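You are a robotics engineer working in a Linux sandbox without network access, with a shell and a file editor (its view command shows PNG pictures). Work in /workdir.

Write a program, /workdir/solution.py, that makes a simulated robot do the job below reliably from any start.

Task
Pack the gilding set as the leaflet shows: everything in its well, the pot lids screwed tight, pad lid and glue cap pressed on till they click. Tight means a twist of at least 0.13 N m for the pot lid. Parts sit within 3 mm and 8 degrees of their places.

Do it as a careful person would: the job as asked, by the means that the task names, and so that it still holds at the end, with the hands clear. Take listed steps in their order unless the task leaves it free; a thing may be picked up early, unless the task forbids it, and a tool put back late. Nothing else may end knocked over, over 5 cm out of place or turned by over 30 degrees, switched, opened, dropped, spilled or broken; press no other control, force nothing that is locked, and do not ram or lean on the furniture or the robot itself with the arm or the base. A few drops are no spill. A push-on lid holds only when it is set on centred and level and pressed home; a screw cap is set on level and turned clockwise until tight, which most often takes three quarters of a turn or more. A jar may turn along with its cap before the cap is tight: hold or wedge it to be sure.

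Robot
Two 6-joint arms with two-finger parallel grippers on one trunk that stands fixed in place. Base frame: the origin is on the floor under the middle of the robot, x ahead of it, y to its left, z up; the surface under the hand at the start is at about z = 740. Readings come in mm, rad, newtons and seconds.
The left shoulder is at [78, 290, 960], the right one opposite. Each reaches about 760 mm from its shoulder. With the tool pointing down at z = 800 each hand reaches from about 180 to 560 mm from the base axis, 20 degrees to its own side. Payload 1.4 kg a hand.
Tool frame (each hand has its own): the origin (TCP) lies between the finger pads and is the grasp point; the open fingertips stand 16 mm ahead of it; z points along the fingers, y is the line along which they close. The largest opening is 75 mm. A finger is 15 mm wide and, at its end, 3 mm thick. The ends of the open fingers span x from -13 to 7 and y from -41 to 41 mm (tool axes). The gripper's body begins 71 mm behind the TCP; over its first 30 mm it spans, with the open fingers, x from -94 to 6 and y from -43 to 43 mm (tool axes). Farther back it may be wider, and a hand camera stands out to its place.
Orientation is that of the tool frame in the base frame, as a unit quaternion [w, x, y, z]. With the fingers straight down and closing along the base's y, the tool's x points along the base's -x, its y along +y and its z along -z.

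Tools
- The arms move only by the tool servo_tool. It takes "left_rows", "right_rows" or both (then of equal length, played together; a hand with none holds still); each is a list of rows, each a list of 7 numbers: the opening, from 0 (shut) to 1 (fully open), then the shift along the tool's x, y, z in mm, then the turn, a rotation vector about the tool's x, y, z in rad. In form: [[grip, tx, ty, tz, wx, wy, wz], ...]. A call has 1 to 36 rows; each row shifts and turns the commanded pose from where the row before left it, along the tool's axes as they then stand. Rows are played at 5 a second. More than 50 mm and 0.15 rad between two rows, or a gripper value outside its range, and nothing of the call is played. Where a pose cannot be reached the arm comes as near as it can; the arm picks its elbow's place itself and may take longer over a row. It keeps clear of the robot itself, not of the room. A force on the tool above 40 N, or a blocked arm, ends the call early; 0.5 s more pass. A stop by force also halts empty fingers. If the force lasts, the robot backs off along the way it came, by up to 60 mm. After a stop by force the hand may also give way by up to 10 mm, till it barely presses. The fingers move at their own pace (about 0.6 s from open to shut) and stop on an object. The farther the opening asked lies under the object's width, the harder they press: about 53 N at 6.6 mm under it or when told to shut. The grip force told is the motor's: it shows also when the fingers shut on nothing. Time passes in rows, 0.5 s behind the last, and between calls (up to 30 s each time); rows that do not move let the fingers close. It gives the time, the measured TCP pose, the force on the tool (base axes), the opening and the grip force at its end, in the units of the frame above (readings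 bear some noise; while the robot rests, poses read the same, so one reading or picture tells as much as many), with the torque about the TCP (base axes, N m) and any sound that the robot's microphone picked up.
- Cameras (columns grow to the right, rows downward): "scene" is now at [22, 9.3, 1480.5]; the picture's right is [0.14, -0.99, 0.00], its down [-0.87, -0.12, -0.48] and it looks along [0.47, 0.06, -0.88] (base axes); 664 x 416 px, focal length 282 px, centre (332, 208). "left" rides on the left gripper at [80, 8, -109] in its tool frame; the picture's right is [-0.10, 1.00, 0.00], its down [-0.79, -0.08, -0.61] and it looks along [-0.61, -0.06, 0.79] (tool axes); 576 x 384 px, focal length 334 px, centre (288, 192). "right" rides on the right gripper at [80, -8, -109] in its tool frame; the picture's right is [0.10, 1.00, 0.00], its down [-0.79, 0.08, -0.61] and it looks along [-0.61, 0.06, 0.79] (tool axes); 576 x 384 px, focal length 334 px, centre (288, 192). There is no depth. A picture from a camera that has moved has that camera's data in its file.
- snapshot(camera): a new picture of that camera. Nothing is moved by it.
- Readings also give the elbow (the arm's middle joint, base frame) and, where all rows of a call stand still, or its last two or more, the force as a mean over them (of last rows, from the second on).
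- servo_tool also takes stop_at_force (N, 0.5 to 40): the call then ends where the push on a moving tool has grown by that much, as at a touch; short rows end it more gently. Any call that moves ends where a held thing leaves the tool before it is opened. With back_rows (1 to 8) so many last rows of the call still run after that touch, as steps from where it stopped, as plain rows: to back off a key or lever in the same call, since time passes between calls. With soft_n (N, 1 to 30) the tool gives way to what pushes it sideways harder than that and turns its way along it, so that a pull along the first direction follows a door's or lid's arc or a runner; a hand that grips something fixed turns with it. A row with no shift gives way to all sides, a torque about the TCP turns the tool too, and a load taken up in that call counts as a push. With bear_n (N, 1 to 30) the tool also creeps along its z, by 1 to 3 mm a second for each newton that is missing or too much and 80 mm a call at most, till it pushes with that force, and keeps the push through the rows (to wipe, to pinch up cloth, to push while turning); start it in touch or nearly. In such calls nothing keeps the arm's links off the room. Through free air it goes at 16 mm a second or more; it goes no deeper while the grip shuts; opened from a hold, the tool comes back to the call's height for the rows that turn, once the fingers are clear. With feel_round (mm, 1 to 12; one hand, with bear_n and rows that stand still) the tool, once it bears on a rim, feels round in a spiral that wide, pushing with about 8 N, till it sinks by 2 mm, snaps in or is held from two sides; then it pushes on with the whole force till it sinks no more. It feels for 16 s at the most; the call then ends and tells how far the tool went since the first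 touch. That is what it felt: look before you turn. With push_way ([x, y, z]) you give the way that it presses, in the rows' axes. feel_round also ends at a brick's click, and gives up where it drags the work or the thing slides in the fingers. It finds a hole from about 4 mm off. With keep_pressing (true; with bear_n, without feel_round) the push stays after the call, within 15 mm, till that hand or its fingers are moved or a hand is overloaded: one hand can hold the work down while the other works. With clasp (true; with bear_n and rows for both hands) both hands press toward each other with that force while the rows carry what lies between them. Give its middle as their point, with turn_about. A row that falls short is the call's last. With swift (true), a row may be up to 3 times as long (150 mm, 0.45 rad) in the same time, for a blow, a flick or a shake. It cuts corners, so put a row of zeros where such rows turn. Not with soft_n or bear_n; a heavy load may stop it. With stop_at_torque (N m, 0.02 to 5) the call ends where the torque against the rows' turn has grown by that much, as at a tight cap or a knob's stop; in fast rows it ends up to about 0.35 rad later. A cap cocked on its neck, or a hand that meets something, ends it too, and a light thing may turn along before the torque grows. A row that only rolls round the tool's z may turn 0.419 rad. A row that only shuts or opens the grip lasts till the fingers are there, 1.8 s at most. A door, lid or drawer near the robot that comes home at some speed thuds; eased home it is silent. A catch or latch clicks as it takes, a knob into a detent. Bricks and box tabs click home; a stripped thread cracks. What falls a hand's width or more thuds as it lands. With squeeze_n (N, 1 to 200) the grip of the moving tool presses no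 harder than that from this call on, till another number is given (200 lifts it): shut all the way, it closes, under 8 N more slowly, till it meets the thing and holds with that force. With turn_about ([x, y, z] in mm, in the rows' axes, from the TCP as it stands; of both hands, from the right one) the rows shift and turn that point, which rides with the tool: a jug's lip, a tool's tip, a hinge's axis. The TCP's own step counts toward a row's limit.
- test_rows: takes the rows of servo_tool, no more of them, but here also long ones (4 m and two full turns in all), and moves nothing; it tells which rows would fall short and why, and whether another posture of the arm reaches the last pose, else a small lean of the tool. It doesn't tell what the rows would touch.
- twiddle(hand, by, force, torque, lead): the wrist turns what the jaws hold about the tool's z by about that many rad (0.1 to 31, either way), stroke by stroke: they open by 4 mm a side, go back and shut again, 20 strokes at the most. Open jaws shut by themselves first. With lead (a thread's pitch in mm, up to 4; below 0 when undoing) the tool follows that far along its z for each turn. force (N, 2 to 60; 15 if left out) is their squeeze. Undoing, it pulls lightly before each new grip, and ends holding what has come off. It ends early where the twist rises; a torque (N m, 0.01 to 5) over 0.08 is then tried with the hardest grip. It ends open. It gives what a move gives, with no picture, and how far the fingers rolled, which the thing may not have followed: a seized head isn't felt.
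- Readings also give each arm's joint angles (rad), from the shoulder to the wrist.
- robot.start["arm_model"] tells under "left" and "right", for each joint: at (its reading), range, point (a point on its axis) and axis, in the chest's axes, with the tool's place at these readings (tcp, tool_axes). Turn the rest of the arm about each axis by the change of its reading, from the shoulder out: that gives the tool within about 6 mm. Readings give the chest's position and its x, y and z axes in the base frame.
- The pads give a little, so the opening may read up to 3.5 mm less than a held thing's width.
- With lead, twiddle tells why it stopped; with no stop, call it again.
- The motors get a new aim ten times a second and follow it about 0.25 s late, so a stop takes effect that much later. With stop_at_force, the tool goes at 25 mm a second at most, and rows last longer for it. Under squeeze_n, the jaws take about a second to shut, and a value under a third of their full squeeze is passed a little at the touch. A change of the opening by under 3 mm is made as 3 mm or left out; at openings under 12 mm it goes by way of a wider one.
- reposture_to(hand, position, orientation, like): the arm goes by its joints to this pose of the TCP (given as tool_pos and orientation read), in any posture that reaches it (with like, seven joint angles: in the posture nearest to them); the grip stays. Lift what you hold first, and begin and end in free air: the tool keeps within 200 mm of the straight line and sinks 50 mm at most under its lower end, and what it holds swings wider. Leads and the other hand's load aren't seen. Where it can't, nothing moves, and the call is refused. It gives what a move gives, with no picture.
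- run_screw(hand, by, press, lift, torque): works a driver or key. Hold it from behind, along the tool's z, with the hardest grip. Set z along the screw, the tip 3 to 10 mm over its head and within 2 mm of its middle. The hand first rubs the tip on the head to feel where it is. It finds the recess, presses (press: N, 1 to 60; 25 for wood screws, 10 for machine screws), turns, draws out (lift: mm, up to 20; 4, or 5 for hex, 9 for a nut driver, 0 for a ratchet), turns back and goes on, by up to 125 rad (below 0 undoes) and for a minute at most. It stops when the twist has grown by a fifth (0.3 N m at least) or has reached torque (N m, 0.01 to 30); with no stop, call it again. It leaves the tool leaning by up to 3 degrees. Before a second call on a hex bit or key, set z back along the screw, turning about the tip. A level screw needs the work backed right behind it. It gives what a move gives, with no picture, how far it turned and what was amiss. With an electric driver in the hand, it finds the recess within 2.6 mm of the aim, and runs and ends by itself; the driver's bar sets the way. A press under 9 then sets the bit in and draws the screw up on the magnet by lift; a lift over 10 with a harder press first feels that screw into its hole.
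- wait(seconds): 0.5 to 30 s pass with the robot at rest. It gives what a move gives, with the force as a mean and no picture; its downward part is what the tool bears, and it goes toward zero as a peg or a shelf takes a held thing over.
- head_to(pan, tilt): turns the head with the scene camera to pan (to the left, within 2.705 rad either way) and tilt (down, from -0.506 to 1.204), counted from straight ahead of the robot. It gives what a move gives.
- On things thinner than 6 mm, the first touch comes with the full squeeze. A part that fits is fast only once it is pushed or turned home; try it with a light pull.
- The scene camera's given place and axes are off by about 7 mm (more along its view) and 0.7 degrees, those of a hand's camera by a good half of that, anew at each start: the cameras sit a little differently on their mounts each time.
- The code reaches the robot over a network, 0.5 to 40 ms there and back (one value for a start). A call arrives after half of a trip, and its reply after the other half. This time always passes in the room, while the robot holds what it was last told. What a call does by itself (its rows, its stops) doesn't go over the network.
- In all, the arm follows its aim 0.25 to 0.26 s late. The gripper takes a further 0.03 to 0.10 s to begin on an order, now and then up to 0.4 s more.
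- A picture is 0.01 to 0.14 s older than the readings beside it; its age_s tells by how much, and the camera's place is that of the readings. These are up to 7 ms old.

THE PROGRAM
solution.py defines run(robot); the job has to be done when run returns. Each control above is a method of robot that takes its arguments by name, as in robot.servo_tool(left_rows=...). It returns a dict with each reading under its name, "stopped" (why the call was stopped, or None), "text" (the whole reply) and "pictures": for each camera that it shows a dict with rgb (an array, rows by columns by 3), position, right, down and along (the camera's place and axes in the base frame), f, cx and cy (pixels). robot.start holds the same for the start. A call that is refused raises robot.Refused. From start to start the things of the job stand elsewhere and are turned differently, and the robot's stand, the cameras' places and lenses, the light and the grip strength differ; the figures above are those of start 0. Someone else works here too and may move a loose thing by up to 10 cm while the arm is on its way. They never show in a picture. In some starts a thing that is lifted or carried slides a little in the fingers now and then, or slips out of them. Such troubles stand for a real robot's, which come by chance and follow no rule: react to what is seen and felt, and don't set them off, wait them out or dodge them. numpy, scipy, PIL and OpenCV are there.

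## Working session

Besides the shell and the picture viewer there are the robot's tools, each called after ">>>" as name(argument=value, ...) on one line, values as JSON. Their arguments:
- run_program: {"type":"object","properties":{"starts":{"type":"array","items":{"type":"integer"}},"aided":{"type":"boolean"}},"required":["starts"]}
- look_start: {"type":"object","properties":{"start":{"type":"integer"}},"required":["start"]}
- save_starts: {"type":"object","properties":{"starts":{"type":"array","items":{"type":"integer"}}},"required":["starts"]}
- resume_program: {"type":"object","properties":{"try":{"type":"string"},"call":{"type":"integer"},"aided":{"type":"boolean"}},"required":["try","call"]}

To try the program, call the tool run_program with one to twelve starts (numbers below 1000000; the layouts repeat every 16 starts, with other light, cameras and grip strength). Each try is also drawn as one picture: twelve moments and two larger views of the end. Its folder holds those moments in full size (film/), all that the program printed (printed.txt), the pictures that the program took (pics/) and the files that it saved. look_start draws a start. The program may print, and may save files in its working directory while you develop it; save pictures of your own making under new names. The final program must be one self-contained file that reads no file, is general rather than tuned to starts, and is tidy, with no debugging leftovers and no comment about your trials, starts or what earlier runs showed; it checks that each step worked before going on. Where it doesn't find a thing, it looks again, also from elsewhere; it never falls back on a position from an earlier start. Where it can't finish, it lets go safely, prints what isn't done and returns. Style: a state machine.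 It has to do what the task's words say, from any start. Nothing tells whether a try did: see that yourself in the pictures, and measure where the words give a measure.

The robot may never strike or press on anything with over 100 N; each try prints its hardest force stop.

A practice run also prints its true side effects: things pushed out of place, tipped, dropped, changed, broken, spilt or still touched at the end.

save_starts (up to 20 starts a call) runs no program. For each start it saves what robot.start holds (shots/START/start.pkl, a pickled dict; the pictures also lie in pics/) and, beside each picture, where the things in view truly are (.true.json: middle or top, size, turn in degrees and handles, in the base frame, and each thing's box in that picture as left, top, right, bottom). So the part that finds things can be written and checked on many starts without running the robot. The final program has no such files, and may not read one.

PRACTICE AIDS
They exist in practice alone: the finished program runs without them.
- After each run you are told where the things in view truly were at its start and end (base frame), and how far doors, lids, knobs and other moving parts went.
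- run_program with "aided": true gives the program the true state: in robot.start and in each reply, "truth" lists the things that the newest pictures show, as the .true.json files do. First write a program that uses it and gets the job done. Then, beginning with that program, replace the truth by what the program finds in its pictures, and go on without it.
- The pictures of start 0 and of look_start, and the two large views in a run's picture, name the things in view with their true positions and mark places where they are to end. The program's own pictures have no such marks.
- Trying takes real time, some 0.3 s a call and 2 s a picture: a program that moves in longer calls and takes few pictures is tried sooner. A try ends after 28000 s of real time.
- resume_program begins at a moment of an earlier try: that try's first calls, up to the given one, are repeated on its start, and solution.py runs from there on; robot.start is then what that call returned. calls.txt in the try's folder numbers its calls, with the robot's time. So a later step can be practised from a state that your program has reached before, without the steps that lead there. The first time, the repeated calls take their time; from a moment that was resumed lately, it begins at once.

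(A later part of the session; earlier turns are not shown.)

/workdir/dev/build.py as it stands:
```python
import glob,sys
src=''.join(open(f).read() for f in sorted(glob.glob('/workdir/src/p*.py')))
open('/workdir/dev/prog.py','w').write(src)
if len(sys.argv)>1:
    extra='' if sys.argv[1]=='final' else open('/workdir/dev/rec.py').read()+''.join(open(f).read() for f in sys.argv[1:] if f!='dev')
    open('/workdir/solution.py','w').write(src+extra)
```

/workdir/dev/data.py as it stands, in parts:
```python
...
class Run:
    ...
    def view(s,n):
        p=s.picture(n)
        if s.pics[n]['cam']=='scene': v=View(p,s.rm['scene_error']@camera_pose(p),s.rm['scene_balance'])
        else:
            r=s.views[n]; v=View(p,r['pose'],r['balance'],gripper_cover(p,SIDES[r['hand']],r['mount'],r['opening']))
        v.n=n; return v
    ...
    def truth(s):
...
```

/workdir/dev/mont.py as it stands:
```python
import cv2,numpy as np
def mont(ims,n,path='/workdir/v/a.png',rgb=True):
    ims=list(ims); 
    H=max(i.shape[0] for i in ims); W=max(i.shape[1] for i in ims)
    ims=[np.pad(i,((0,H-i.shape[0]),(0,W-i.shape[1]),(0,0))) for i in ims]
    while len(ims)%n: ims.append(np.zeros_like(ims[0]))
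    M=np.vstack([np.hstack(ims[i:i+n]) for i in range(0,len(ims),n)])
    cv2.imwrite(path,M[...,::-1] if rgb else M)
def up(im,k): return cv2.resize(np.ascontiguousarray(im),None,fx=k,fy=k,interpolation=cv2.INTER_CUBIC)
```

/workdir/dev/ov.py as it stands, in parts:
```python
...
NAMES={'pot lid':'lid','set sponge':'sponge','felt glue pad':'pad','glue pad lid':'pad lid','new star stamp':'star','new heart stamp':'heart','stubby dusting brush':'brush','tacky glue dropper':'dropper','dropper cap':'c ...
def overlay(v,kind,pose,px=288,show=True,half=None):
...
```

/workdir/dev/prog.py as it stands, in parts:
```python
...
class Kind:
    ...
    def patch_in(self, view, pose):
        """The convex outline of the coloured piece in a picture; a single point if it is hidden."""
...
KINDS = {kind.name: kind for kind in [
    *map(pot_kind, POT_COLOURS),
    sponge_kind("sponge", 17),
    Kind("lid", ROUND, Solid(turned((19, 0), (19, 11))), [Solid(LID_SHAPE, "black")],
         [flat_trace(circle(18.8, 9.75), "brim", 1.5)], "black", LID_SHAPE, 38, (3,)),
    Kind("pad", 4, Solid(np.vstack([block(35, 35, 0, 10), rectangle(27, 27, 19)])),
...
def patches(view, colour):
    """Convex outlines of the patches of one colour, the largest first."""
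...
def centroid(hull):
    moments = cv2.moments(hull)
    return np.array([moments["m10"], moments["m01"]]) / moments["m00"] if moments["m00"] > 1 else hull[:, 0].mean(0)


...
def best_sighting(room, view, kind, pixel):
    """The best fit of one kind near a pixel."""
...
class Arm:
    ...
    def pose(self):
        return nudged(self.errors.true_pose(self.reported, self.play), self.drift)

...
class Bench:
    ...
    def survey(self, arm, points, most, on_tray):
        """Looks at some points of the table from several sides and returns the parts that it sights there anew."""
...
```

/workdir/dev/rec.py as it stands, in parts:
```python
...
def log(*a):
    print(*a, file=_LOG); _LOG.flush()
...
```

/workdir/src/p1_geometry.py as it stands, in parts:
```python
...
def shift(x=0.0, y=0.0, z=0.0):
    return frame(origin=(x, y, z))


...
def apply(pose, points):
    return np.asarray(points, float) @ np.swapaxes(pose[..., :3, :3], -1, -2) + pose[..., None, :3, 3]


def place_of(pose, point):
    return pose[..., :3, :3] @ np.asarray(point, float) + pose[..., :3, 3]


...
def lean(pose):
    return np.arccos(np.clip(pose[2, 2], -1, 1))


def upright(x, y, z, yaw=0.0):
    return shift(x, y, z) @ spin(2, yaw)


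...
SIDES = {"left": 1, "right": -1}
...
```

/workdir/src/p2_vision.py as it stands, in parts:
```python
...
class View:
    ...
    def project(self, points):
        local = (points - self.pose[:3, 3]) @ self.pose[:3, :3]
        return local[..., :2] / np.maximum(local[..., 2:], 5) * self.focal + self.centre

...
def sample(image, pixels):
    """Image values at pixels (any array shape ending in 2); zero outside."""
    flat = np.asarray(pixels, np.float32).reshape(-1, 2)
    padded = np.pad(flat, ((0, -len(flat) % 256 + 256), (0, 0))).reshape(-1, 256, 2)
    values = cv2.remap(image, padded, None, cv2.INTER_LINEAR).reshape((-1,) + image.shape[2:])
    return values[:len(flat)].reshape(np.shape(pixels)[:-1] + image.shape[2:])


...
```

```bash
cd /workdir && cat dev/xlib.py dev/x_e4.py; cat layouts.txt | head -60
```

```text
NAMES={'pot lid':'lid','set sponge':'sponge','felt glue pad':'pad','glue pad lid':'pad lid','new star stamp':'star','new heart stamp':'heart','stubby dusting brush':'brush','tacky glue dropper':'dropper','dropper cap':'cap',**{f'{c} flake pot':f'{c} pot' for c in('magenta','gold','blue','green')}}
def resume(robot, run):
    robot = Spy(robot)
    st = pickle.load(open(f"/workdir/runs/{run}/state.pkl", "rb"))
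    r = robot.wait(seconds=0.5)
    robot.start = dict(r, pictures={h: robot.snapshot(camera=h)["pictures"][h] for h in SIDES})
    job = Job(robot)
    job.room = Room(st["tray"], st["leaflet"]); job.scene_error = st["scene_error"]; job.scene_balance = st["scene_balance"]
    for h, a in job.arms.items():
        s = st["arms"][h]; a.errors.weights = s["weights"]; a.errors.samples = s["samples"]; a.mount = s["mount"]; a.balance = s["balance"]
    c = np.round((job.room.tray[:2, 3] - [32, 0]) / 50) * 50 + [32, 0]
    job.W = job.room.tray @ inv(upright(*c, 768, -np.pi / 2))
    T = {}
    f = open(f"/workdir/runs/{run}/rec.pkl", "rb")
    while True:
        try: r = pickle.load(f)
        except Exception: break
        for t in (r.get("truth") or []) + (r.get("start_truth") or []):
            if t["name"] in NAMES: T[t["name"], tuple(t["centre"])] = t
    job.parts = []
    for t in T.values():
        k = KINDS[NAMES[t["name"]]]
        job.parts.append(Part(k, job.W @ upright(*t["centre"], np.radians(t["yaw"])) @ shift(z=-k.size[2] / 2))); job.parts[-1].t = t
    rec(kind="room", tray=job.room.tray, leaflet=job.room.leaflet, scene_error=job.scene_error, scene_balance=job.scene_balance, start_truth=list(T.values()))
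    return robot, job
def part_at(job, name, xy=None):
    c = [p for p in job.parts if p.kind.name == name]
    return c[0] if xy is None else min(c, key=lambda p: norm(np.array(p.t["centre"][:2]) - xy))
def truth_of(job, part):
    c = [t for t in job.robot.truth or [] if NAMES.get(t["name"]) == part.kind.name]
    if not c: return None
    t = min(c, key=lambda t: norm(place_of(job.W, t["centre"]) - part.middle))
    return f"true-est {place_of(job.W, t['centre']) - part.middle} true {t['centre']} yaw {t['yaw']} tilt {t['tilt']} est tilt {57.3*lean(part.pose):.1f} yaw {57.3*(heading(part.pose)-heading(job.W)):.1f}"
def heights_of(job, but=()):
    h = job.room.heights.copy()
    for p in job.parts:
        if p not in but: pile(h, p.corners, p.corners[:, 2].max(), 1.5)
    return h
def grip_pose(yaw, pitch, low):
    height = low + 5 * np.cos(pitch) + 6 * abs(np.sin(pitch))
    return spin(2, yaw) @ shift(z=height) @ spin(1, pitch) @ FINGERS_DOWN @ shift(z=-11)
def goal(job, well, depth):
    return job.room.tray @ shift(*WELLS[well][0], -depth)
def choose(job, arm, part, target, low, width, pitches=(0, -10, -20, -30, -38, 10, 20, 30), yaws=None):
    h = heights_of(job, [part]); best = None
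    n = part.kind.symmetry
    for pitch in np.radians(pitches):
        for yaw in (yaws if yaws is not None else np.arange(24) * np.pi / 12 if n == ROUND else np.arange(2) * np.pi if n == 2 else np.arange(4) * np.pi / 2):
            G = grip_pose(yaw, pitch, low); a = part.pose @ G
            ma = min(arm.margin(a), arm.margin(raised(a, 70)))
            if ma < 1 or clearance(h, a, hand_points(width + 16)) < 0: continue
            for k in range(n):
                g = target @ spin(2, k * 2 * np.pi / n); b = g @ G
                mb = min(arm.margin(b), arm.margin(raised(b, 60)))
                if mb < 1 or clearance(h, b, hand_points(width + 6)) < -3: continue
                s = min(ma, mb, 5) - 4 * abs(pitch)
                if best is None or s > best[0]: best = (s, G, g, pitch, yaw)
    log("choose", part.kind.name, None if best is None else (round(best[0], 1), np.degrees(best[3]), np.degrees(best[4])))
    return best[1], best[2]
def state(arm, tag):
    r = arm.robot.last
    log(f"   {tag} [{arm.robot.n}] pose {arm.pose[:3,3]} cmd-rep {fmt(gap(arm.reported, arm.command))} F {np.array(r[arm.hand+'_ft_force'])} T {np.array(r[arm.hand+'_wrist_torque'])} w {arm.opening} gf {r[arm.hand+'_grip_force']}")
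def fix_on_tray(job, arm, view):
    o = in_sight(TRAY_OUTLINE, job.room.tray, view, job.parts)
    f = fit_pose([view], job.room.tray, lambda *_: o, (8, 4, 2, 1.5), [2, 2, 2, .006, .006, .006], pivot=place_of(inv(job.room.tray), arm.pose[:3, 3]))
    ok = f.share > .6 and f.count > 80
    if ok:
        view.pose = job.room.tray @ inv(f.pose) @ view.pose
        arm.drift = gap(arm.errors.true_pose(arm.reported, arm.play), view.pose @ inv(arm.mount))
    log("   tray", view.n, ok, round(f.share, 2), int(f.count), "drift", fmt(arm.drift), "sd", fmt(f.spread))
    return ok
def refit(job, arm, part, view, spread, reaches=(8, 4, 2, 1.5), prior=None):
    f = fit_pose([view], part.pose, part.kind.outline, reaches, spread, prior, pivot=part.kind.middle)
    d = gap(part.pose @ shift(*part.kind.middle), f.pose @ shift(*part.kind.middle)); part.pose = f.pose
    log("   fit", part.kind.name, view.n, round(f.share, 2), int(f.count), "moved", fmt(d), truth_of(job, part))
    rec(kind="fit", n=view.n, name=part.kind.name, pose=f.pose, cam=view.pose)
    return f
def pick(job, arm, part, G, width, squeeze=200):
    arm.grip = (width + 16) / 75
    arm.travel(raised(part.pose @ G, 70), heights_of(job))
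    for h in (20, 0):
        v = arm.look(); fix_on_tray(job, arm, v)
        refit(job, arm, part, v, [4, 4, 1, .02, .02, .1], (14, 8, 4, 2, 1.5))
        arm.move(raised(part.pose @ G, h), pace=15)
        log("   err", fmt(gap(arm.pose, raised(part.pose @ G, h))))
    v = arm.look(); refit(job, arm, part, v, [2, 2, 1, .01, .01, .05]); log("   before grip", fmt(gap(arm.pose, part.pose @ G)))
    arm.settle(part.pose @ G, 1.3); state(arm, "at part")
    arm.set_grip(0, squeeze_n=squeeze); arm.set_grip(0); state(arm, "shut")
    held = inv(arm.pose) @ part.pose
    arm.move(raised(arm.pose, 45), pace=15); state(arm, "lifted")
    part.pose = arm.pose @ held
    refit(job, arm, part, arm.look(), [1.5, 1.5, 1.5, .015, .015, .02])
    return inv(arm.pose) @ part.pose
def in_hand(arm, sd):
    R = np.kron(np.eye(2), arm.pose[:3, :3]); return R @ np.diag(np.square(sd)) @ R.T
def observe(job, arm, part, held, sd=.5):
    part.pose = arm.pose @ held
    v = arm.look(); fix_on_tray(job, arm, v)
    P = arm.pose @ held; k = part.kind
    f = fit_pose([v], P, k.outline, (3, 2, 1.5), in_hand(arm, [.6, .4, .6, .004, .008, .006]), pivot=k.middle)
    fs = [fit_pose([v], arm.pose @ shift(x, 0, z) @ held, k.outline, (8, 4, 2, 1.5), in_hand(arm, [4, .5, 4, .01, .08, .01]), P, k.middle) for x, z in ((0, 0), (3, 2), (-3, -2), (-2, 3), (2, -3))]
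    b = max(fs, key=lambda f: f.count)
    if b.count > 1.5 * f.count and b.share > .7: log("   SLID", round(f.share, 2)); f = b
    part.pose = f.pose
    log("   held", k.name, v.n, round(f.share, 2), int(f.count), "moved", fmt(gap(held @ shift(*k.middle), inv(arm.pose) @ f.pose @ shift(*k.middle))), truth_of(job, part))
    rec(kind="fit", n=v.n, name=k.name, pose=f.pose, cam=v.pose)
    return inv(arm.pose) @ part.pose
def bring(job, arm, part, held, g, rim):
    arm.travel(raised(g, rim + 25) @ inv(held), heights_of(job, [part]), apply(held, part.kind.body.corners))
    for h in (8, 2.5):
        held = observe(job, arm, part, held); log("   part err", fmt(gap(part.pose, g)))
        arm.move(raised(g, rim + h) @ inv(held), pace=8)
    for _ in range(3):
        held = observe(job, arm, part, held); e = gap(part.pose, g); log("   part err", fmt(e))
        if norm(e[:2]) < .7: break
        arm.move(nudged(arm.pose, .8 * gap(arm.pose, raised(g, rim + 2.5) @ inv(held))), pace=8)
    return held
def down_in_tool(arm): return (arm.command[:3, :3].T @ -UP).tolist()
def release(job, arm, part, width):
    arm.set_grip(width + 7, squeeze_n=200); state(arm, "opened")
    arm.move(raised(arm.pose, 50), pace=12)
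    v = arm.look(); fix_on_tray(job, arm, v); refit(job, arm, part, v, [2, 2, 4, .03, .03, .03])
    log("   in tray", place_of(inv(job.room.tray), part.pose[:3, 3]))

def wr(f=(0, 0, 0), t=(0, 0, 0)): return np.array([*f, *t], float)
def insert(job, arm, part, held, well, g, corner, depth, tilt=np.radians(9), back=3.0):
    """g: part pose with underside at the rim"""
    u = unit(np.array([*corner, 0.])); uw = g[:3, :3] @ u
    c = np.array([*(np.sign(corner) * part.kind.size[:2] / 2), 0]) if part.kind.symmetry != ROUND else u * (WELLS[well][1][0] / 2 - .6)
    def pose(b, z, t): return g @ shift(*(c - b * u + z * UP)) @ from_vector([0, 0, 0, *(t * np.cross(UP, u))]) @ shift(*-c)
    arm.travel(pose(back, 28, tilt) @ inv(held), heights_of(job, [part]), apply(held, part.kind.body.corners))
    for h in (10, 2):
        held = observe(job, arm, part, held)
        arm.move(pose(back, h, tilt) @ inv(held), pace=8)
    held = observe(job, arm, part, held); log("   start err", fmt(gap(pose(back, 2, tilt) @ shift(*c), part.pose @ shift(*c))))
    pt = place_of(held, c); H = inv(held)
    arm.lag = arm.joints(arm.command) - arm.joints(arm.reported)
    def rep(tag): state(arm, tag); log("     corner", fmt(gap(g @ shift(*c), arm.pose @ held @ shift(*c))))
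    arm.push([(pose(back, -4, tilt) @ H, wr(-.7 * UP))], pt, pace=4); rep("dip")
    side = np.cross(UP, uw)
    arm.push([(pose(0, -4, tilt) @ H, wr(-.7 * UP + 1.2 * uw + s * .6 * side)) for s in (0, 1, -1, 0)], pt, pace=4); rep("slide")
    arm.push([(pose(0, -depth, 0) @ H, wr(-1 * UP + .8 * uw))], pt, pace=3); rep("right")
    arm.push([(pose(0, -depth, 0) @ H, wr(-3 * UP))], pt, pace=4); rep("seat")
    held = observe(job, arm, part, held)
    log("   in tray", place_of(inv(job.room.tray), part.pose[:3, 3]))
    arm.push([(arm.pose, wr(-.5 * UP))], pt, pace=6); rep("ease")
    return held
def seat_pots(job):
    for i, c in enumerate(("magenta", "gold", "blue")):
        part_at(job, c + " pot").pose = goal(job, f"pot {i}", 12)
def yaw_range(job, arm, base, pitch, low, h, width):
    ys = np.radians(np.arange(-180, 180, 5)); P = base @ spin(2, ys) @ grip_pose(0, pitch, low)
    ok = (arm.margin(P) > 1.5) & (clearance(h, P, hand_points(width + 10)) > 0)
    return ys[ok]
def identify(job, arm, part):
    k = part.kind; t = part.t; c = part.middle
    P = arm.viewpoints(c, 200, heights_of(job), .25); down = -(P @ arm.mount)[:, 2, 2]
    arm.grip = 1; arm.travel(P[np.argmax(down - abs(P[:, 2, 1]))], heights_of(job)); v = arm.look(); fix_on_tray(job, arm, v)
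    y = heading(part.pose)
    if t["tilt"] < 3: H = [upright(*c, y + i * np.pi / 2) for i in range(4)]
    elif t["tilt"] > 60: H = [upright(*c, a) @ spin(1, np.pi / 2) for a in np.arange(0, 6.28, .2618)]
    else: H = [upright(*c, a) @ spin(1, np.radians(t["tilt"])) @ spin(2, y - a) for a in np.arange(4) * np.pi / 2]
    s = .01 if t["tilt"] < 3 else .1
    f = max((fit_pose([v], h @ shift(*-k.middle), k.outline, (8, 4, 2, 1.5), [3, 3, 1, s, s, .1], pivot=k.middle) for h in H), key=lambda f: f.count)
    part.pose = f.pose; log("identify", k.name, v.n, round(f.share, 2), truth_of(job, part)); rec(kind="fit", n=v.n, name=k.name, pose=f.pose, cam=v.pose)
def run(robot):
    robot, job = resume(robot, "009_start0"); seat_pots(job)
    arm = job.arms["left"]
    pot = part_at(job, "gold pot"); lid = part_at(job, "lid", (357, 261))
    top = shift(*pot.pose[:3, 3]) @ shift(z=21)
    pitch = np.radians(-20); hi, lo = np.radians([30, -90])
    G = grip_pose(-heading(lid.pose), pitch, 3)
    held = pick(job, arm, lid, G, 38, squeeze=30)
    g = top @ spin(2, hi) @ grip_pose(0, pitch, 3) @ inv(G)
    arm.travel(raised(g, 35) @ inv(held), heights_of(job, [lid]), apply(held, lid.kind.body.corners))
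    for z in (20, 14, 12, 11):
        held = observe(job, arm, lid, held); log("   part err", fmt(gap(g, lid.pose)))
        arm.move(raised(g, z) @ inv(held), pace=8)
    held = observe(job, arm, lid, held); log("   part err", fmt(gap(g, lid.pose)))
    H = inv(held); pt = held[:3, 3]
    def rep(tag): state(arm, tag); log("     lid", fmt(gap(g, arm.pose @ held)))
    arm.push([(raised(g, 6) @ H, wr(-.3 * UP))], pt, pace=4); rep("down")
    for r in (.5, 1, 1.5):
        arm.push([(raised(g, 6) @ H, wr([r * np.cos(a), r * np.sin(a), -.7])) for a in np.arange(0, 6.3, .5)] + [(raised(g, 6) @ H, wr(-.7 * UP))], pt, pace=6); rep("circle")
        if gap(g, arm.pose @ held)[2] < 7: break
    held = observe(job, arm, lid, held); log("   part err", fmt(gap(g, lid.pose))); H = inv(held)
    arm.push([(raised(g, 4) @ H, wr(-3 * UP))], pt, pace=4); rep("down")
    held = observe(job, arm, lid, held); log("   part err", fmt(gap(g, lid.pose)))
    if gap(g, arm.pose @ held)[2] > 8: return
    for stroke in range(5):
        for a in np.arange(1, 100) * np.radians(20):
            if a > hi - lo + .01: break
            r = arm.push([(raised(g, 2) @ spin(2, -a) @ H, wr(-2 * UP))], pt, pace=8, rest=2)
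            e = gap(g @ spin(2, -a), arm.pose @ held)
            log(f"  s{stroke} a{np.degrees(a):.0f}", fmt(e), "T", np.array(r["left_wrist_torque"]), "F", np.array(r["left_mean force"]), arm.opening, r["left_grip_force"])
        observe(job, arm, lid, held)
        arm.push([(arm.pose, NO_PUSH)], pt)
        arm.set_grip(48); arm.pushing = False
        back = [g @ spin(2, -a) @ H for a in np.linspace(hi - lo, 0, 8)]
        arm.push([(raised(p, 6), NO_PUSH) for p in back], pace=30); arm.pushing = False
        lid.pose = raised(g, 2); v = arm.look(); fix_on_tray(job, arm, v); refit(job, arm, lid, v, [1, 1, 3, .03, .03, .01]); log("   lid on pot", fmt(gap(g, lid.pose)))
        z = gap(g, lid.pose)[2]
        arm.settle(raised(g, z) @ H); arm.set_grip(0, squeeze_n=12); held = inv(arm.pose) @ lid.pose; H = inv(held); rep("regrip")
    arm.push([(arm.pose, NO_PUSH)], pt); arm.set_grip(50); arm.move(raised(arm.pose, 50)); arm.look()
START 0 ['time_s', 'things']
   blue flake pot [422.0, 301.0, 766.0] [36.0, 36.0, 30.0] -143.0 0 [751.0, 781.0] 
   felt glue pad [280.0, -93.0, 757.0] [35.0, 35.0, 19.0] -145.0 19 [740.0, 774.0] 
   glue pad lid [447.0, -230.0, 757.0] [35.0, 35.0, 12.0] -90.0 0 [751.0, 763.0] 
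   gold flake pot [398.0, 407.0, 766.0] [36.0, 36.0, 30.0] 132.0 0 [751.0, 781.0] 
   green flake pot [308.0, 442.0, 760.0] [36.0, 36.0, 30.0] 102.0 20 [740.0, 780.0] 
   magenta flake pot [598.0, 124.0, 766.0] [36.0, 36.0, 30.0] -96.0 0 [751.0, 781.0] 
   new heart stamp [474.0, -274.0, 772.0] [24.0, 24.0, 42.0] -1.0 0 [751.0, 793.0] 
   new star stamp [402.0, -303.0, 772.0] [24.0, 24.0, 42.0] 57.0 0 [751.0, 793.0] 
   pot lid [332.0, 350.0, 756.0] [38.0, 37.0, 11.0] -90.0 0 [751.0, 762.0] 
   pot lid [356.0, 74.0, 756.0] [38.0, 37.0, 11.0] 113.0 0 [751.0, 762.0] 
   pot lid [357.0, 261.0, 756.0] [38.0, 37.0, 11.0] -108.0 0 [751.0, 762.0] 
   pot lid [507.0, 480.0, 745.0] [38.0, 37.0, 11.0] -99.0 0 [740.0, 751.0] 
   set sponge [326.0, -236.0, 763.0] [17.0, 51.0, 25.0] 66.0 0 [751.0, 776.0] 
   set sponge [547.0, -198.0, 763.0] [17.0, 51.0, 25.0] -128.0 0 [751.0, 776.0] 
   stubby dusting brush [362.0, -62.0, 782.0] [30.0, 30.0, 63.0] -108.0 0 [751.0, 814.0] 
   tacky glue dropper [320.0, -342.0, 770.0] [24.0, 24.0, 60.0] -133.0 0 [740.0, 800.0] 
START 1 ['time_s', 'things']
   blue flake pot [464.0, 336.0, 766.0] [36.0, 36.0, 30.0] 80.0 0 [751.0, 781.0] 
   dropper cap [618.0, -67.0, 748.0] [16.0, 16.0, 22.0] 4.0 90 [740.0, 756.0] 
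   felt glue pad [488.0, -411.0, 749.0] [35.0, 35.0, 19.0] -69.0 0 [740.0, 759.0] 
   gilding set project board [447.0, 0.0, 748.0] [740.0, 310.0, 17.0] -90.0 0 [740.0, 757.0] 
   gold flake pot [400.0, 312.0, 766.0] [36.0, 36.0, 30.0] -46.0 0 [751.0, 781.0] 
   green flake pot [376.0, 233.0, 766.0] [36.0, 36.0, 30.0] 38.0 0 [751.0, 781.0] 
   new heart stamp [515.0, -347.0, 772.0] [24.0, 24.0, 42.0] 77.0 0 [751.0, 793.0] 
   new star stamp [412.0, -279.0, 772.0] [24.0, 24.0, 42.0] -48.0 0 [751.0, 793.0] 
   pot lid [287.0, 106.0, 755.0] [38.0, 37.0, 11.0] -66.0 32 [736.0, 773.0] 
   pot lid [332.0, 300.0, 756.0] [38.0, 37.0, 11.0] -90.0 0 [751.0, 762.0] 
   pot lid [365.0, 110.0, 756.0] [38.0, 37.0, 11.0] -123.0 0 [751.0, 762.0] 
   pot lid [552.0, 358.0, 756.0] [38.0, 37.0, 11.0] 117.0 0 [751.0, 762.0] 
   set sponge [332.0, -163.0, 763.0] [17.0, 51.0, 25.0] -32.0 0 [751.0, 776.0] 
   set sponge [347.0, -265.0, 763.0] [17.0, 51.0, 25.0] -90.0 0 [751.0, 776.0] 
   stubby dusting brush [632.0, -402.0, 754.0] [30.0, 30.0, 63.0] 56.0 88 [736.0, 773.0] 
   tacky glue dropper [643.0, -278.0, 752.0] [24.0, 24.0, 60.0] 92.0 90 [738.0, 766.0] 
START 2 ['time_s', 'things']
   blue flake pot [626.0, 421.0, 755.0] [36.0, 36.0, 30.0] 94.0 0 [740.0, 770.0] 
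   felt glue pad [631.0, -215.0, 749.0] [35.0, 35.0, 19.0] 125.0 0 [740.0, 759.0] 
   glue pad lid [464.0, -170.0, 757.0] [35.0, 35.0, 12.0] 158.0 0 [751.0, 763.0] 
   gold flake pot [426.0, 411.0, 766.0] [36.0, 36.0, 30.0] -52.0 0 [751.0, 781.0] 
   green flake pot [335.0, 179.0, 766.0] [36.0, 36.0, 30.0] 8.0 0 [751.0, 781.0] 
   magenta flake pot [267.0, 374.0, 755.0] [36.0, 36.0, 30.0] -11.0 0 [740.0, 770.0] 
   new heart stamp [466.0, -240.0, 772.0] [24.0, 24.0, 42.0] 59.0 0 [751.0, 793.0] 
   new star stamp [394.0, -252.0, 772.0] [24.0, 24.0, 42.0] 150.0 0 [751.0, 793.0] 
   pot lid [345.0, 394.0, 756.0] [38.0, 37.0, 11.0] -167.0 0 [751.0, 762.0] 
   pot lid [410.0, 496.0, 745.0] [38.0, 37.0, 11.0] -111.0 0 [740.0, 751.0] 
   pot lid [419.0, 309.0, 756.0] [38.0, 37.0, 11.0] -69.0 0 [751.0, 762.0] 
   pot lid [599.0, 216.0, 756.0] [38.0, 37.0, 11.0] 157.0 0 [751.0, 762.0] 
   set sponge [264.0, -271.0, 752.0] [17.0, 51.0, 25.0] 170.0 0 [740.0, 765.0] 
   set sponge [335.0, -238.0, 763.0] [17.0, 51.0, 25.0] 8.0 0 [751.0, 776.0] 
   stubby dusting brush [460.0, -326.0, 771.0] [30.0, 30.0, 63.0] -121.0 0 [740.0, 803.0] 
   tacky glue dropper [615.0, -22.0, 770.0] [24.0, 24.0, 60.0] 146.0 0 [740.0, 800.0] 
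START 3 ['time_s', 'things']
   blue flake pot [562.0, 309.0, 766.0] [36.0, 36.0, 30.0] -141.0 0 [751.0, 781.0] 
   felt glue pad [368.0, 120.0, 760.0] [35.0, 35.0, 19.0] 108.0 0 [751.0, 770.0] 
   glue pad lid [454.0, -216.0, 757.0] [35.0, 35.0, 12.0] -104.0 0 [751.0, 763.0] 
   gold flake pot [407.0, 350.0, 766.0] [36.0, 36.0, 30.0] -90.0 0 [751.0, 781.0] 
   green flake pot [301.0, 84.0, 766.0] [36.0, 36.0, 30.0] -127.0 0 [751.0, 781.0] 
   magenta flake pot [277.0, 407.0, 761.0] [36.0, 36.0, 30.0] 110.0 21 [739.0, 784.0] 
   new heart stamp [473.0, -299.0, 772.0] [24.0, 24.0, 42.0] 25.0 0 [751.0, 793.0] 
   new star stamp [356.0, -276.0, 772.0] [24.0, 24.0, 42.0] -132.0 0 [751.0, 793.0] 
```

```bash
cd /workdir && cat runs/020_start8/log.txt | cut -c1-260; ls runs/020_start8/pics | head -80 | tr '\n' ' '; grep -A17 "START 8" layouts.txt
```

```text
room True [437.79 169.48 768.  ]
cal 9 58.5914568901062
survey 47.19902682304382
cal 9 57.05210542678833
survey 50.91206192970276
['magenta', 'gold', 'blue', 'green']
[('gold pot', np.float64(1.27)), ('blue pot', np.float64(1.23)), ('star', np.float64(1.12)), ('heart', np.float64(1.09)), ('sponge', np.float64(1.07)), ('green pot', np.float64(1.07)), ('brush', np.float64(1.07)), ('lid', np.float64(1.06)), ('sponge', np.float
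inspect blue pot 94 True 1.05 9.1
inspect lid 96 True 1.02 5.9
inspect lid 98 True 0.95 5.8
inspect gold pot 100 True 0.79 3.8
inspect lid 102 True 0.91 4.1
inspect lid 104 True None 4.3
inspect green pot 106 True 0.84 3.6
inspect magenta pot 108 True 1.02 4.1
inspect cap 110 True 0.99 6.3
inspect pad lid 113 True 0.97 10.8
inspect sponge 115 True 1.09 5.9
inspect heart 117 True 1.1 5.6
inspect star 119 True 0.99 2.7
inspect pad 121 False 0.9 4.6
inspect brush 123 True 1.06 3.7
inspect sponge 125 True 1.1 4.2
000_left.json 000_left.png 000_right.json 000_right.png 000_scene.json 000_scene.png 005_scene.json 005_scene.png 009_left.json 009_left.png 011_left.json 011_left.png 013_left.json 013_left.png 015_left.json 015_left.png 018_left.json 018_left.png 022_left.json 022_left.png 025_left.json 025_left.png 029_left.json 029_left.png 031_left.json 031_left.png 035_left.json 035_left.png 037_left.json 037_left.png 041_left.json 041_left.png 045_left.json 045_left.png 047_left.json 047_left.png 050_left.json 050_left.png 052_left.json 052_left.png 055_left.json 055_left.png 058_left.json 058_left.png 061_left.json 061_left.png 066_right.json 066_right.png 068_right.json 068_right.png 070_right.json 070_right.png 072_right.json 072_right.png 075_right.json 075_right.png 079_right.json 079_right.png 083_right.json 083_right.png 086_right.json 086_right.png 088_right.json 088_right.png 090_right.json 090_right.png 092_right.json 092_right.png 094_right.json 094_right.png 098_right.json 098_right.png 100_right.json 100_right.png 103_right.json 103_right.png 105_right.json 105_right.png 107_right.json 107_right.png START 8 ['time_s', 'things']
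   blue flake pot [519.0, 544.0, 755.0] [36.0, 36.0, 30.0] 5.0 0 [740.0, 770.0] 
   felt glue pad [549.0, -206.0, 760.0] [35.0, 35.0, 19.0] 44.0 0 [751.0, 770.0] 
   glue pad lid [425.0, -113.0, 757.0] [35.0, 35.0, 12.0] 34.0 0 [751.0, 763.0] 
   gold flake pot [337.0, 467.0, 766.0] [36.0, 36.0, 30.0] 173.0 0 [751.0, 781.0] 
   green flake pot [263.0, 317.0, 766.0] [36.0, 36.0, 30.0] -4.0 0 [751.0, 781.0] 
   magenta flake pot [302.0, 140.0, 766.0] [36.0, 36.0, 30.0] -59.0 0 [751.0, 781.0] 
   new heart stamp [397.0, -185.0, 772.0] [24.0, 24.0, 42.0] -90.0 0 [751.0, 793.0] 
   new star stamp [297.0, -185.0, 772.0] [24.0, 24.0, 42.0] -90.0 0 [751.0, 793.0] 
   pot lid [280.0, 502.0, 756.0] [38.0, 37.0, 11.0] -92.0 0 [751.0, 762.0] 
   pot lid [290.0, 400.0, 756.0] [38.0, 37.0, 11.0] 50.0 0 [751.0, 762.0] 
   pot lid [428.0, 490.0, 756.0] [38.0, 37.0, 11.0] 170.0 0 [751.0, 762.0] 
   pot lid [575.0, 450.0, 745.0] [38.0, 37.0, 11.0] -98.0 0 [740.0, 751.0] 
   set sponge [302.0, -247.0, 752.0] [17.0, 51.0, 25.0] 86.0 0 [740.0, 765.0] 
   set sponge [339.0, -170.0, 763.0] [17.0, 51.0, 25.0] 178.0 0 [751.0, 776.0] 
   stubby dusting brush [411.0, -246.0, 771.0] [30.0, 30.0, 63.0] -41.0 0 [740.0, 803.0] 
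   tacky glue dropper [293.0, 16.0, 781.0] [24.0, 24.0, 60.0] 152.0 0 [751.0, 811.0] 
START 9 ['time_s', 'things']
```

View /workdir/start0/pics/000_scene.png

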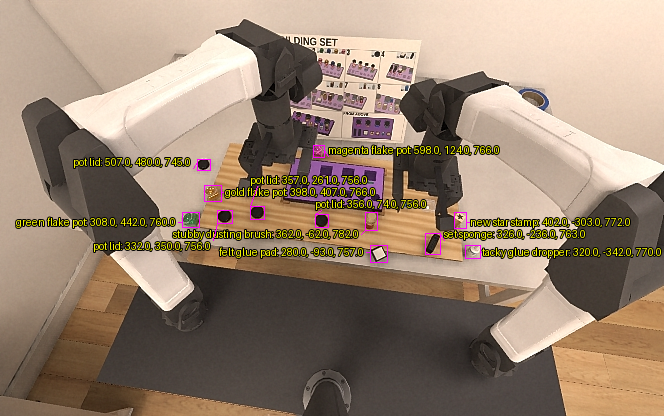

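```bash
cd /workdir/dev && python build.py && cat > c20.py <<'E'
from ov import *
R=Run('020_start8'); T=R.truth()
print([ (t['name'],t['centre']) for t in T if t['name'] not in NAMES])
ims=[]
for r in R.R:
    if r['kind']=='inspect':
        k=KINDS[r['name']]; P=r['after'] if r['after'] is not None else r['before']; m=place_of(P,k.middle)
        c=[t for t in T if NAMES.get(t['name'])==r['name']]
        t=min(c,key=lambda t:norm(t['world']-m)) if c else None
        print(r['n'],r['name'],r['rating'] and round(r['rating'],2),'before',t and place_of(r['before'],k.middle)-t['world'],'after',t and m-t['world'],'tilt',round(57.3*lean(P),1),t and (t['tilt'],t['centre']))
        v=R.view(r['n']); v.pose=r['cam']; ims.append(overlay(v,k,P,220,half=40))
mont(ims,6)
for h in SIDES:
    F=np.array([r['F'] for r in R.R if r['kind']=='move' and r['hand']==h]); Tq=np.array([r['T'] for r in R.R if r['kind']=='move' and r['hand']==h])
    print(h,F.mean(0),F.std(0),Tq.mean(0),Tq.std(0))
E
python c20.py
```

```text
[]
94 blue pot 1.05 before [ 2.03  2.46 -0.4 ] after [1.08 1.89 0.4 ] tilt 0.9 (0, [519.0, 544.0, 755.0])
96 lid 1.02 before [-0.92  1.86 -0.2 ] after [-0.31  0.68  0.06] tilt 0.2 (0, [280.0, 502.0, 756.0])
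98 lid 0.95 before [ 0.62  1.79 -0.52] after [-0.28  1.05  0.03] tilt 0.2 (0, [428.0, 490.0, 756.0])
100 gold pot 0.79 before [-0.97  0.86  0.66] after [ 1.75 -0.52 -3.78] tilt 1.4 (0, [337.0, 467.0, 766.0])
102 lid 0.91 before [0.83 3.01 0.42] after [1.01 0.79 0.07] tilt 0.1 (0, [575.0, 450.0, 745.0])
104 lid None before [-0.46  1.65 -0.92] after [-0.46  1.65 -0.92] tilt 0.2 (0, [290.0, 400.0, 756.0])
106 green pot 0.84 before [-0.54  0.95 -1.98] after [-1.03 -0.45 -1.53] tilt 1.5 (0, [263.0, 317.0, 766.0])
108 magenta pot 1.02 before [-1.26  0.67 -0.  ] after [-0.72 -0.36 -0.35] tilt 0.7 (0, [302.0, 140.0, 766.0])
110 cap 0.99 before None after None tilt 89.7 None
113 pad lid 0.97 before [-0.04 -0.91 -0.72] after [ 1.22 -1.31 -0.61] tilt 0.4 (0, [425.0, -113.0, 757.0])
115 sponge 1.09 before [-0.61 -1.32  0.75] after [ 0.04 -0.5   1.55] tilt 0.3 (0, [339.0, -170.0, 763.0])
117 heart 1.1 before [-0.43 -0.68 -0.21] after [ 1.26 -1.42  0.18] tilt 0.5 (0, [397.0, -185.0, 772.0])
119 star 0.99 before [-1.43 -0.71 -0.25] after [ 0.52 -1.69 -0.31] tilt 0.8 (0, [297.0, -185.0, 772.0])
121 pad 0.9 before [ 0.12 -2.29  2.27] after [ 0.12 -3.22  1.96] tilt 1.0 (0, [549.0, -206.0, 760.0])
123 brush 1.06 before [-0.43 -3.59 -0.11] after [ 1.07 -0.23 -0.91] tilt 1.0 (0, [411.0, -246.0, 771.0])
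125 sponge 1.1 before [-0.66 -2.01  1.07] after [-1.12 -1.5  -0.6 ] tilt 0.8 (0, [302.0, -247.0, 752.0])
left [-0.29  0.24 -0.07] [2.13 1.88 0.42] [-0.    0.01 -0.  ] [0.03 0.03 0.02]
right [0.25 0.05 0.05] [1.77 1.37 0.64] [-0. -0. -0.] [0.03 0.03 0.03]
```

View /workdir/v/a.png

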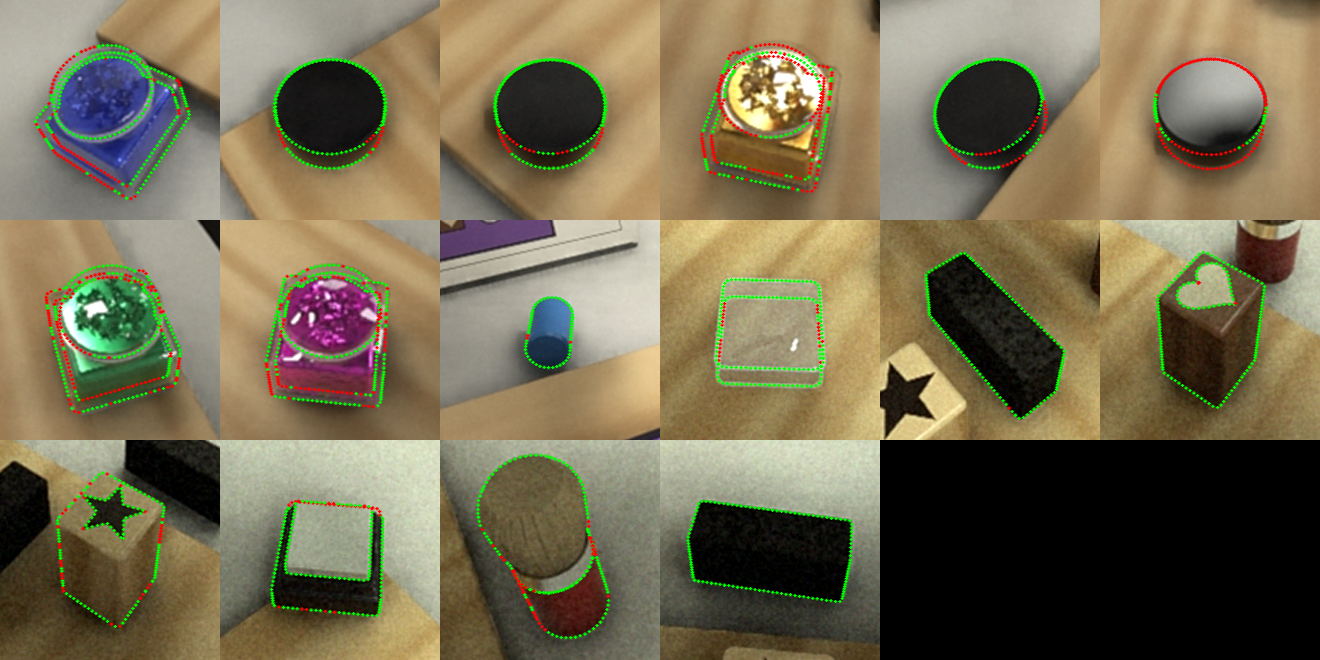

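```bash
cd /workdir/dev && cat > c21.py <<'E'
from ov import *
R=Run('020_start8'); T=R.truth()
t=[t for t in T if 'dropper' in t['name']]; print(t)
k=KINDS['dropper']; P=upright(*t[0]['world'])@shift(z=-30)
ims=[]
for n in sorted(R.views):
    v=R.view(n); px=v.project(place_of(P,k.middle))
    if 10<px[0]<566 and 10<px[1]<374 and n in R.survey():
        s=best_sighting(R.room,v,k,v.project(place_of(P,(0,0,34))))
        print(n,px,v.open[int(px[1]),int(px[0])],round(s.rating,2),s.middle-t[0]['world'],norm(v.pose[:3,3]-P[:3,3]), [ (centroid(p).round(), cv2.contourArea(p)) for p in patches(v,'sky')][:4], cv2.contourArea(k.patch_in(v,P)))
        ims.append(overlay(v,k,P,220,False,half=60))
r=[r for r in R.R if r['kind']=='inspect' and r['name']=='cap'][0]
v=R.view(r['n']); v.pose=r['cam']; ims.append(overlay(v,KINDS['cap'],r['after'],440,False,half=18))
mont(ims,4)
E
python c21.py
```

```text
[{'name': 'tacky glue dropper', 'centre': [293.0, 16.0, 781.0], 'size': [24.0, 24.0, 60.0], 'yaw': 152.0, 'tilt': 0, 'foot_top_z': [751.0, 811.0], 'world': array([300.88,  33.35, 781.  ]), 'wyaw': np.float64(2.668344391650985)}]
44 [ 55.16 366.49] 0.0 0.0 [-17.56  28.2    0.  ] 704.8459678237842 [(array([409., 224.]), 23.5), (array([410., 213.]), 10.0)] 103.77127976820339
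79 [417.29 339.12] 0.0 0.28 [ -2.09   5.7  -17.62] 430.16484765072903 [] 256.3349845460616
81 [465.95 207.77] 1.0 0.63 [-1.1  -0.76 -0.22] 396.63631065522884 [(array([190., 136.]), 342.0), (array([112., 140.]), 14.5)] 296.13436836749315
83 [319.36 275.59] 0.0 0.0 [ 22.62 -46.59   0.  ] 518.5109092544191 [(array([131., 267.]), 126.0)] 97.7151315389201
85 [512.67  72.68] 1.0 0.74 [ 0.43 -0.21  0.24] 310.1134366493623 [(array([133.,   7.]), 439.5), (array([36., 10.]), 56.5), (array([282., 123.]), 46.5), (array([114., 182.]), 12.5)] 785.3855339205475
87 [393.56 189.13] 1.0 0.56 [-1.98 -2.83 -0.14] 343.73430730005833 [(array([186., 287.]), 206.0)] 364.4698564908467
89 [341.25 224.25] 1.0 0.48 [-0.87 -1.48  0.03] 366.75149022964854 [(array([85.,  5.]), 259.0), (array([165., 173.]), 46.5)] 261.861782921711
91 [507.06 268.71] 1.0 0.76 [-2.73 -3.36 -0.01] 461.44647608352733 [(array([510., 263.]), 17.0)] 231.92368926433846
```

View /workdir/v/a.png

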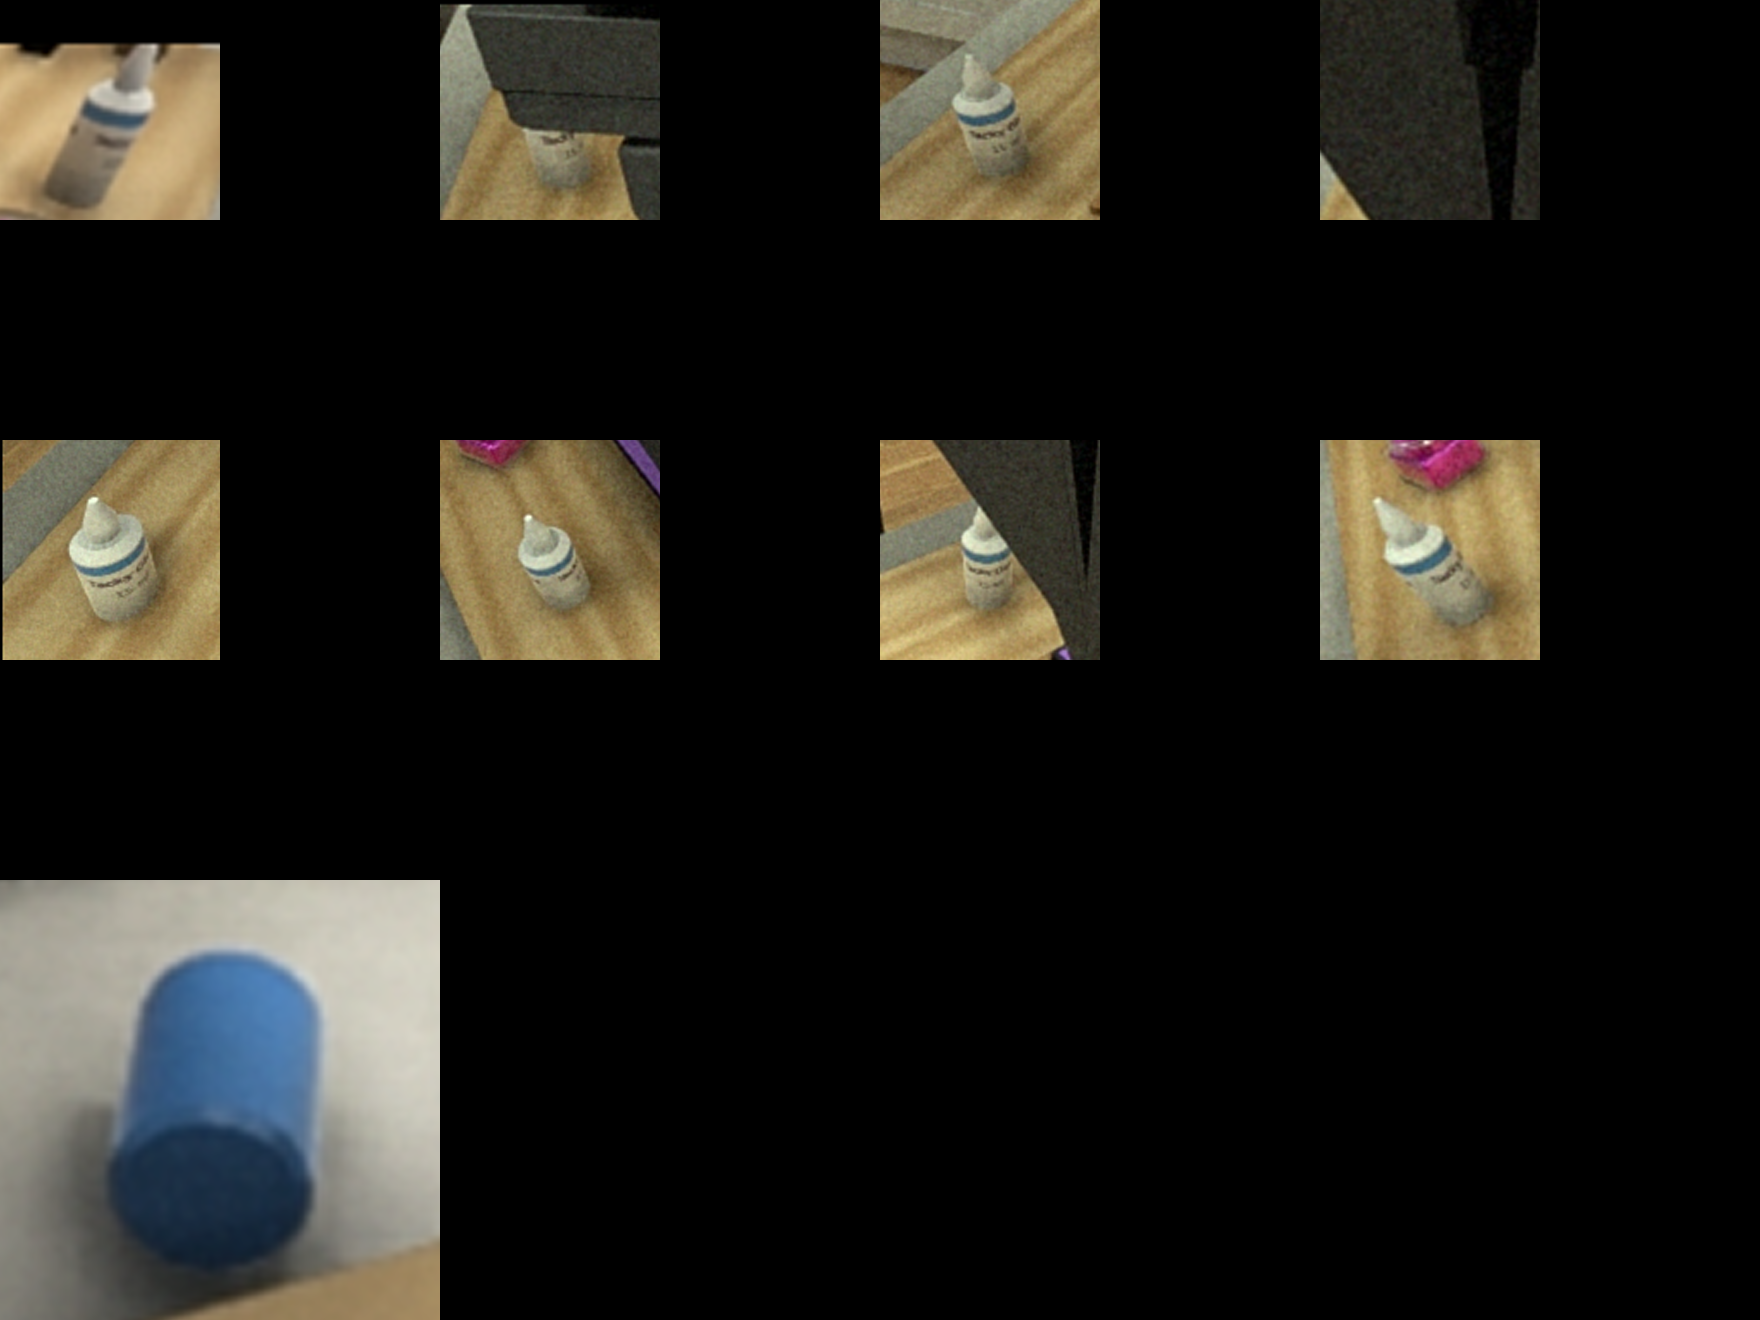

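```bash
cd /workdir/dev && ls ../runs; cat > c22.py <<'E'
from ov import *
import sys
for run in ['020_start8']:
  R=Run(run); T=R.truth()
  t=[t for t in T if 'dropper' in t['name']]
  k=KINDS['dropper']; P=upright(*t[0]['world'])@shift(z=-30)
  for n in (44,81,85,87,89,91):
    v=R.view(n); s=best_sighting(R.room,v,k,v.project(place_of(P,(0,0,34))))
    e=place_of(inv(s.pose),v.pose[:3,3]); a=np.arctan2(e[1],e[0])
    pts=[(12*np.cos(a+d),12*np.sin(a+d),33.7) for d in (-.6,-.3,0,.3,.6)]
    px=v.project(apply(s.pose,pts)); sm=cv2.GaussianBlur(v.rgb,(0,0),.7)+6; c=np.log(sample(sm,px))
    print(n,R.views[n]['balance'],(c[:,0]-c[:,1]),(c[:,2]-c[:,1]),sample(v.maps['sky'],px))
    g=np.log(sample(sm,v.project(place_of(s.pose,(0,0,52))))); print('   white',g[0]-g[1],g[2]-g[1])
E
python c22.py; cat det.py
```

```text
002_start1
003_start10
004_start0
004_start14
005_start0
005_start14
006_start1
006_start4
007_start0
007_start1
008_start0
008_start3
009_start0
009_start1
009_start2
009_start3
009_start4
009_start5
009_start6
009_start7
010_start0
011_start0
012_start0
013_start0
014_start0
015_start0
016_start0
017_start0
018_start0
019_start0
020_start8
44 [1.3  1.26 1.24] [0.09 0.14 0.16 0.15 0.14] [-0.11 -0.25 -0.34 -0.33 -0.32] [0. 0. 0. 0. 0.]
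   white 0.19404793 -0.35770655
81 [1.93 2.09 1.99] [-0.34 -0.32 -0.29 -0.27 -0.3 ] [0.09 0.14 0.06 0.09 0.03] [0.49 0.97 0.23 0.5  0.  ]
   white 0.030337334 -0.1560998
85 [1.93 2.09 1.99] [-0.31 -0.38 -0.39 -0.37 -0.27] [0.09 0.15 0.08 0.08 0.06] [0.49 1.   0.39 0.37 0.19]
   white -0.025990963 -0.16399479
87 [1.93 2.09 1.99] [-0.21 -0.28 -0.29 -0.26 -0.17] [0.05 0.05 0.06 0.04 0.01] [0.15 0.09 0.17 0.03 0.  ]
   white -0.009514809 -0.17178011
89 [1.93 2.09 1.99] [-0.21 -0.27 -0.28 -0.29 -0.25] [0.03 0.01 0.06 0.02 0.02] [0.01 0.   0.2  0.   0.  ]
   white 0.0022063255 -0.20349598
91 [1.93 2.09 1.99] [-0.34 -0.39 -0.4  -0.36 -0.36] [0.12 0.11 0.11 0.11 0.1 ] [0.85 0.67 0.69 0.68 0.6 ]
   white -0.0317564 -0.13300228
from ov import *
import sys,time
def fixview(room,v):
    o=Outline.join([TRAY_OUTLINE,board_outline(place_of(inv(room.tray),v.pose[:3,3]))])
    f=fit_pose([v],room.tray,lambda*_:o,(14,8,4,2,1.5),[3,3,3,.015,.015,.015],pivot=place_of(inv(room.tray),v.pose[:3,3]))
    if f.share>.6 and f.count>25: v.pose=room.tray@inv(f.pose)@v.pose
    return f
def run(i):
    r=Run(i); sc=[k for k in r.pics if r.pics[k]['cam']=='scene']; r.room=Room(r.room.tray,find_leaflet(r.view(sc[-1]),r.room.tray))
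    T=[t for t in r.truth() if t['name'] in NAMES]; t0=time.time(); S=[]; sh=[]
    for n in r.survey():
        v=r.view(n); sh.append(round(fixview(r.room,v).share,1))
        known=[s for s in sort_out(S) if s.rating>CERTAIN]
        for s in spot_parts(r.room,v,[k for k in KINDS.values() if sum(p.kind is k for p in known)<COUNTS[k.name]],known,lambda p:r.room.ground(p)!=TRAY_TOP): s.n=n; S.append(s)
    P=sort_out(S); msg=[]
    for s in P:
        t=min(T,key=lambda t:norm(t['world']-s.middle)); d=norm(s.middle-t['world']); tl=np.degrees(lean(s.pose))
        if NAMES[t['name']]!=s.kind.name or d>5 or abs(tl-t['tilt'])>7 or s.rating<.75: msg.append(f"{s.kind.name}@{s.n} r{s.rating:.2f} d{d:.0f} t{tl:.0f}/{t['tilt']}")
    miss=[k for k in KINDS if sum(p.kind.name==k for p in P)<COUNTS[k]]
    return f"{i} {time.time()-t0:.0f}s {len(P)} miss {miss} {msg} min share {min(sh)}"
if __name__=='__main__':
    from multiprocessing import Pool
    cv2.setNumThreads(1)
    print('\n'.join(Pool(2).map(run,sys.argv[1:] or [f'009_start{i}' for i in range(8)],1)))
```

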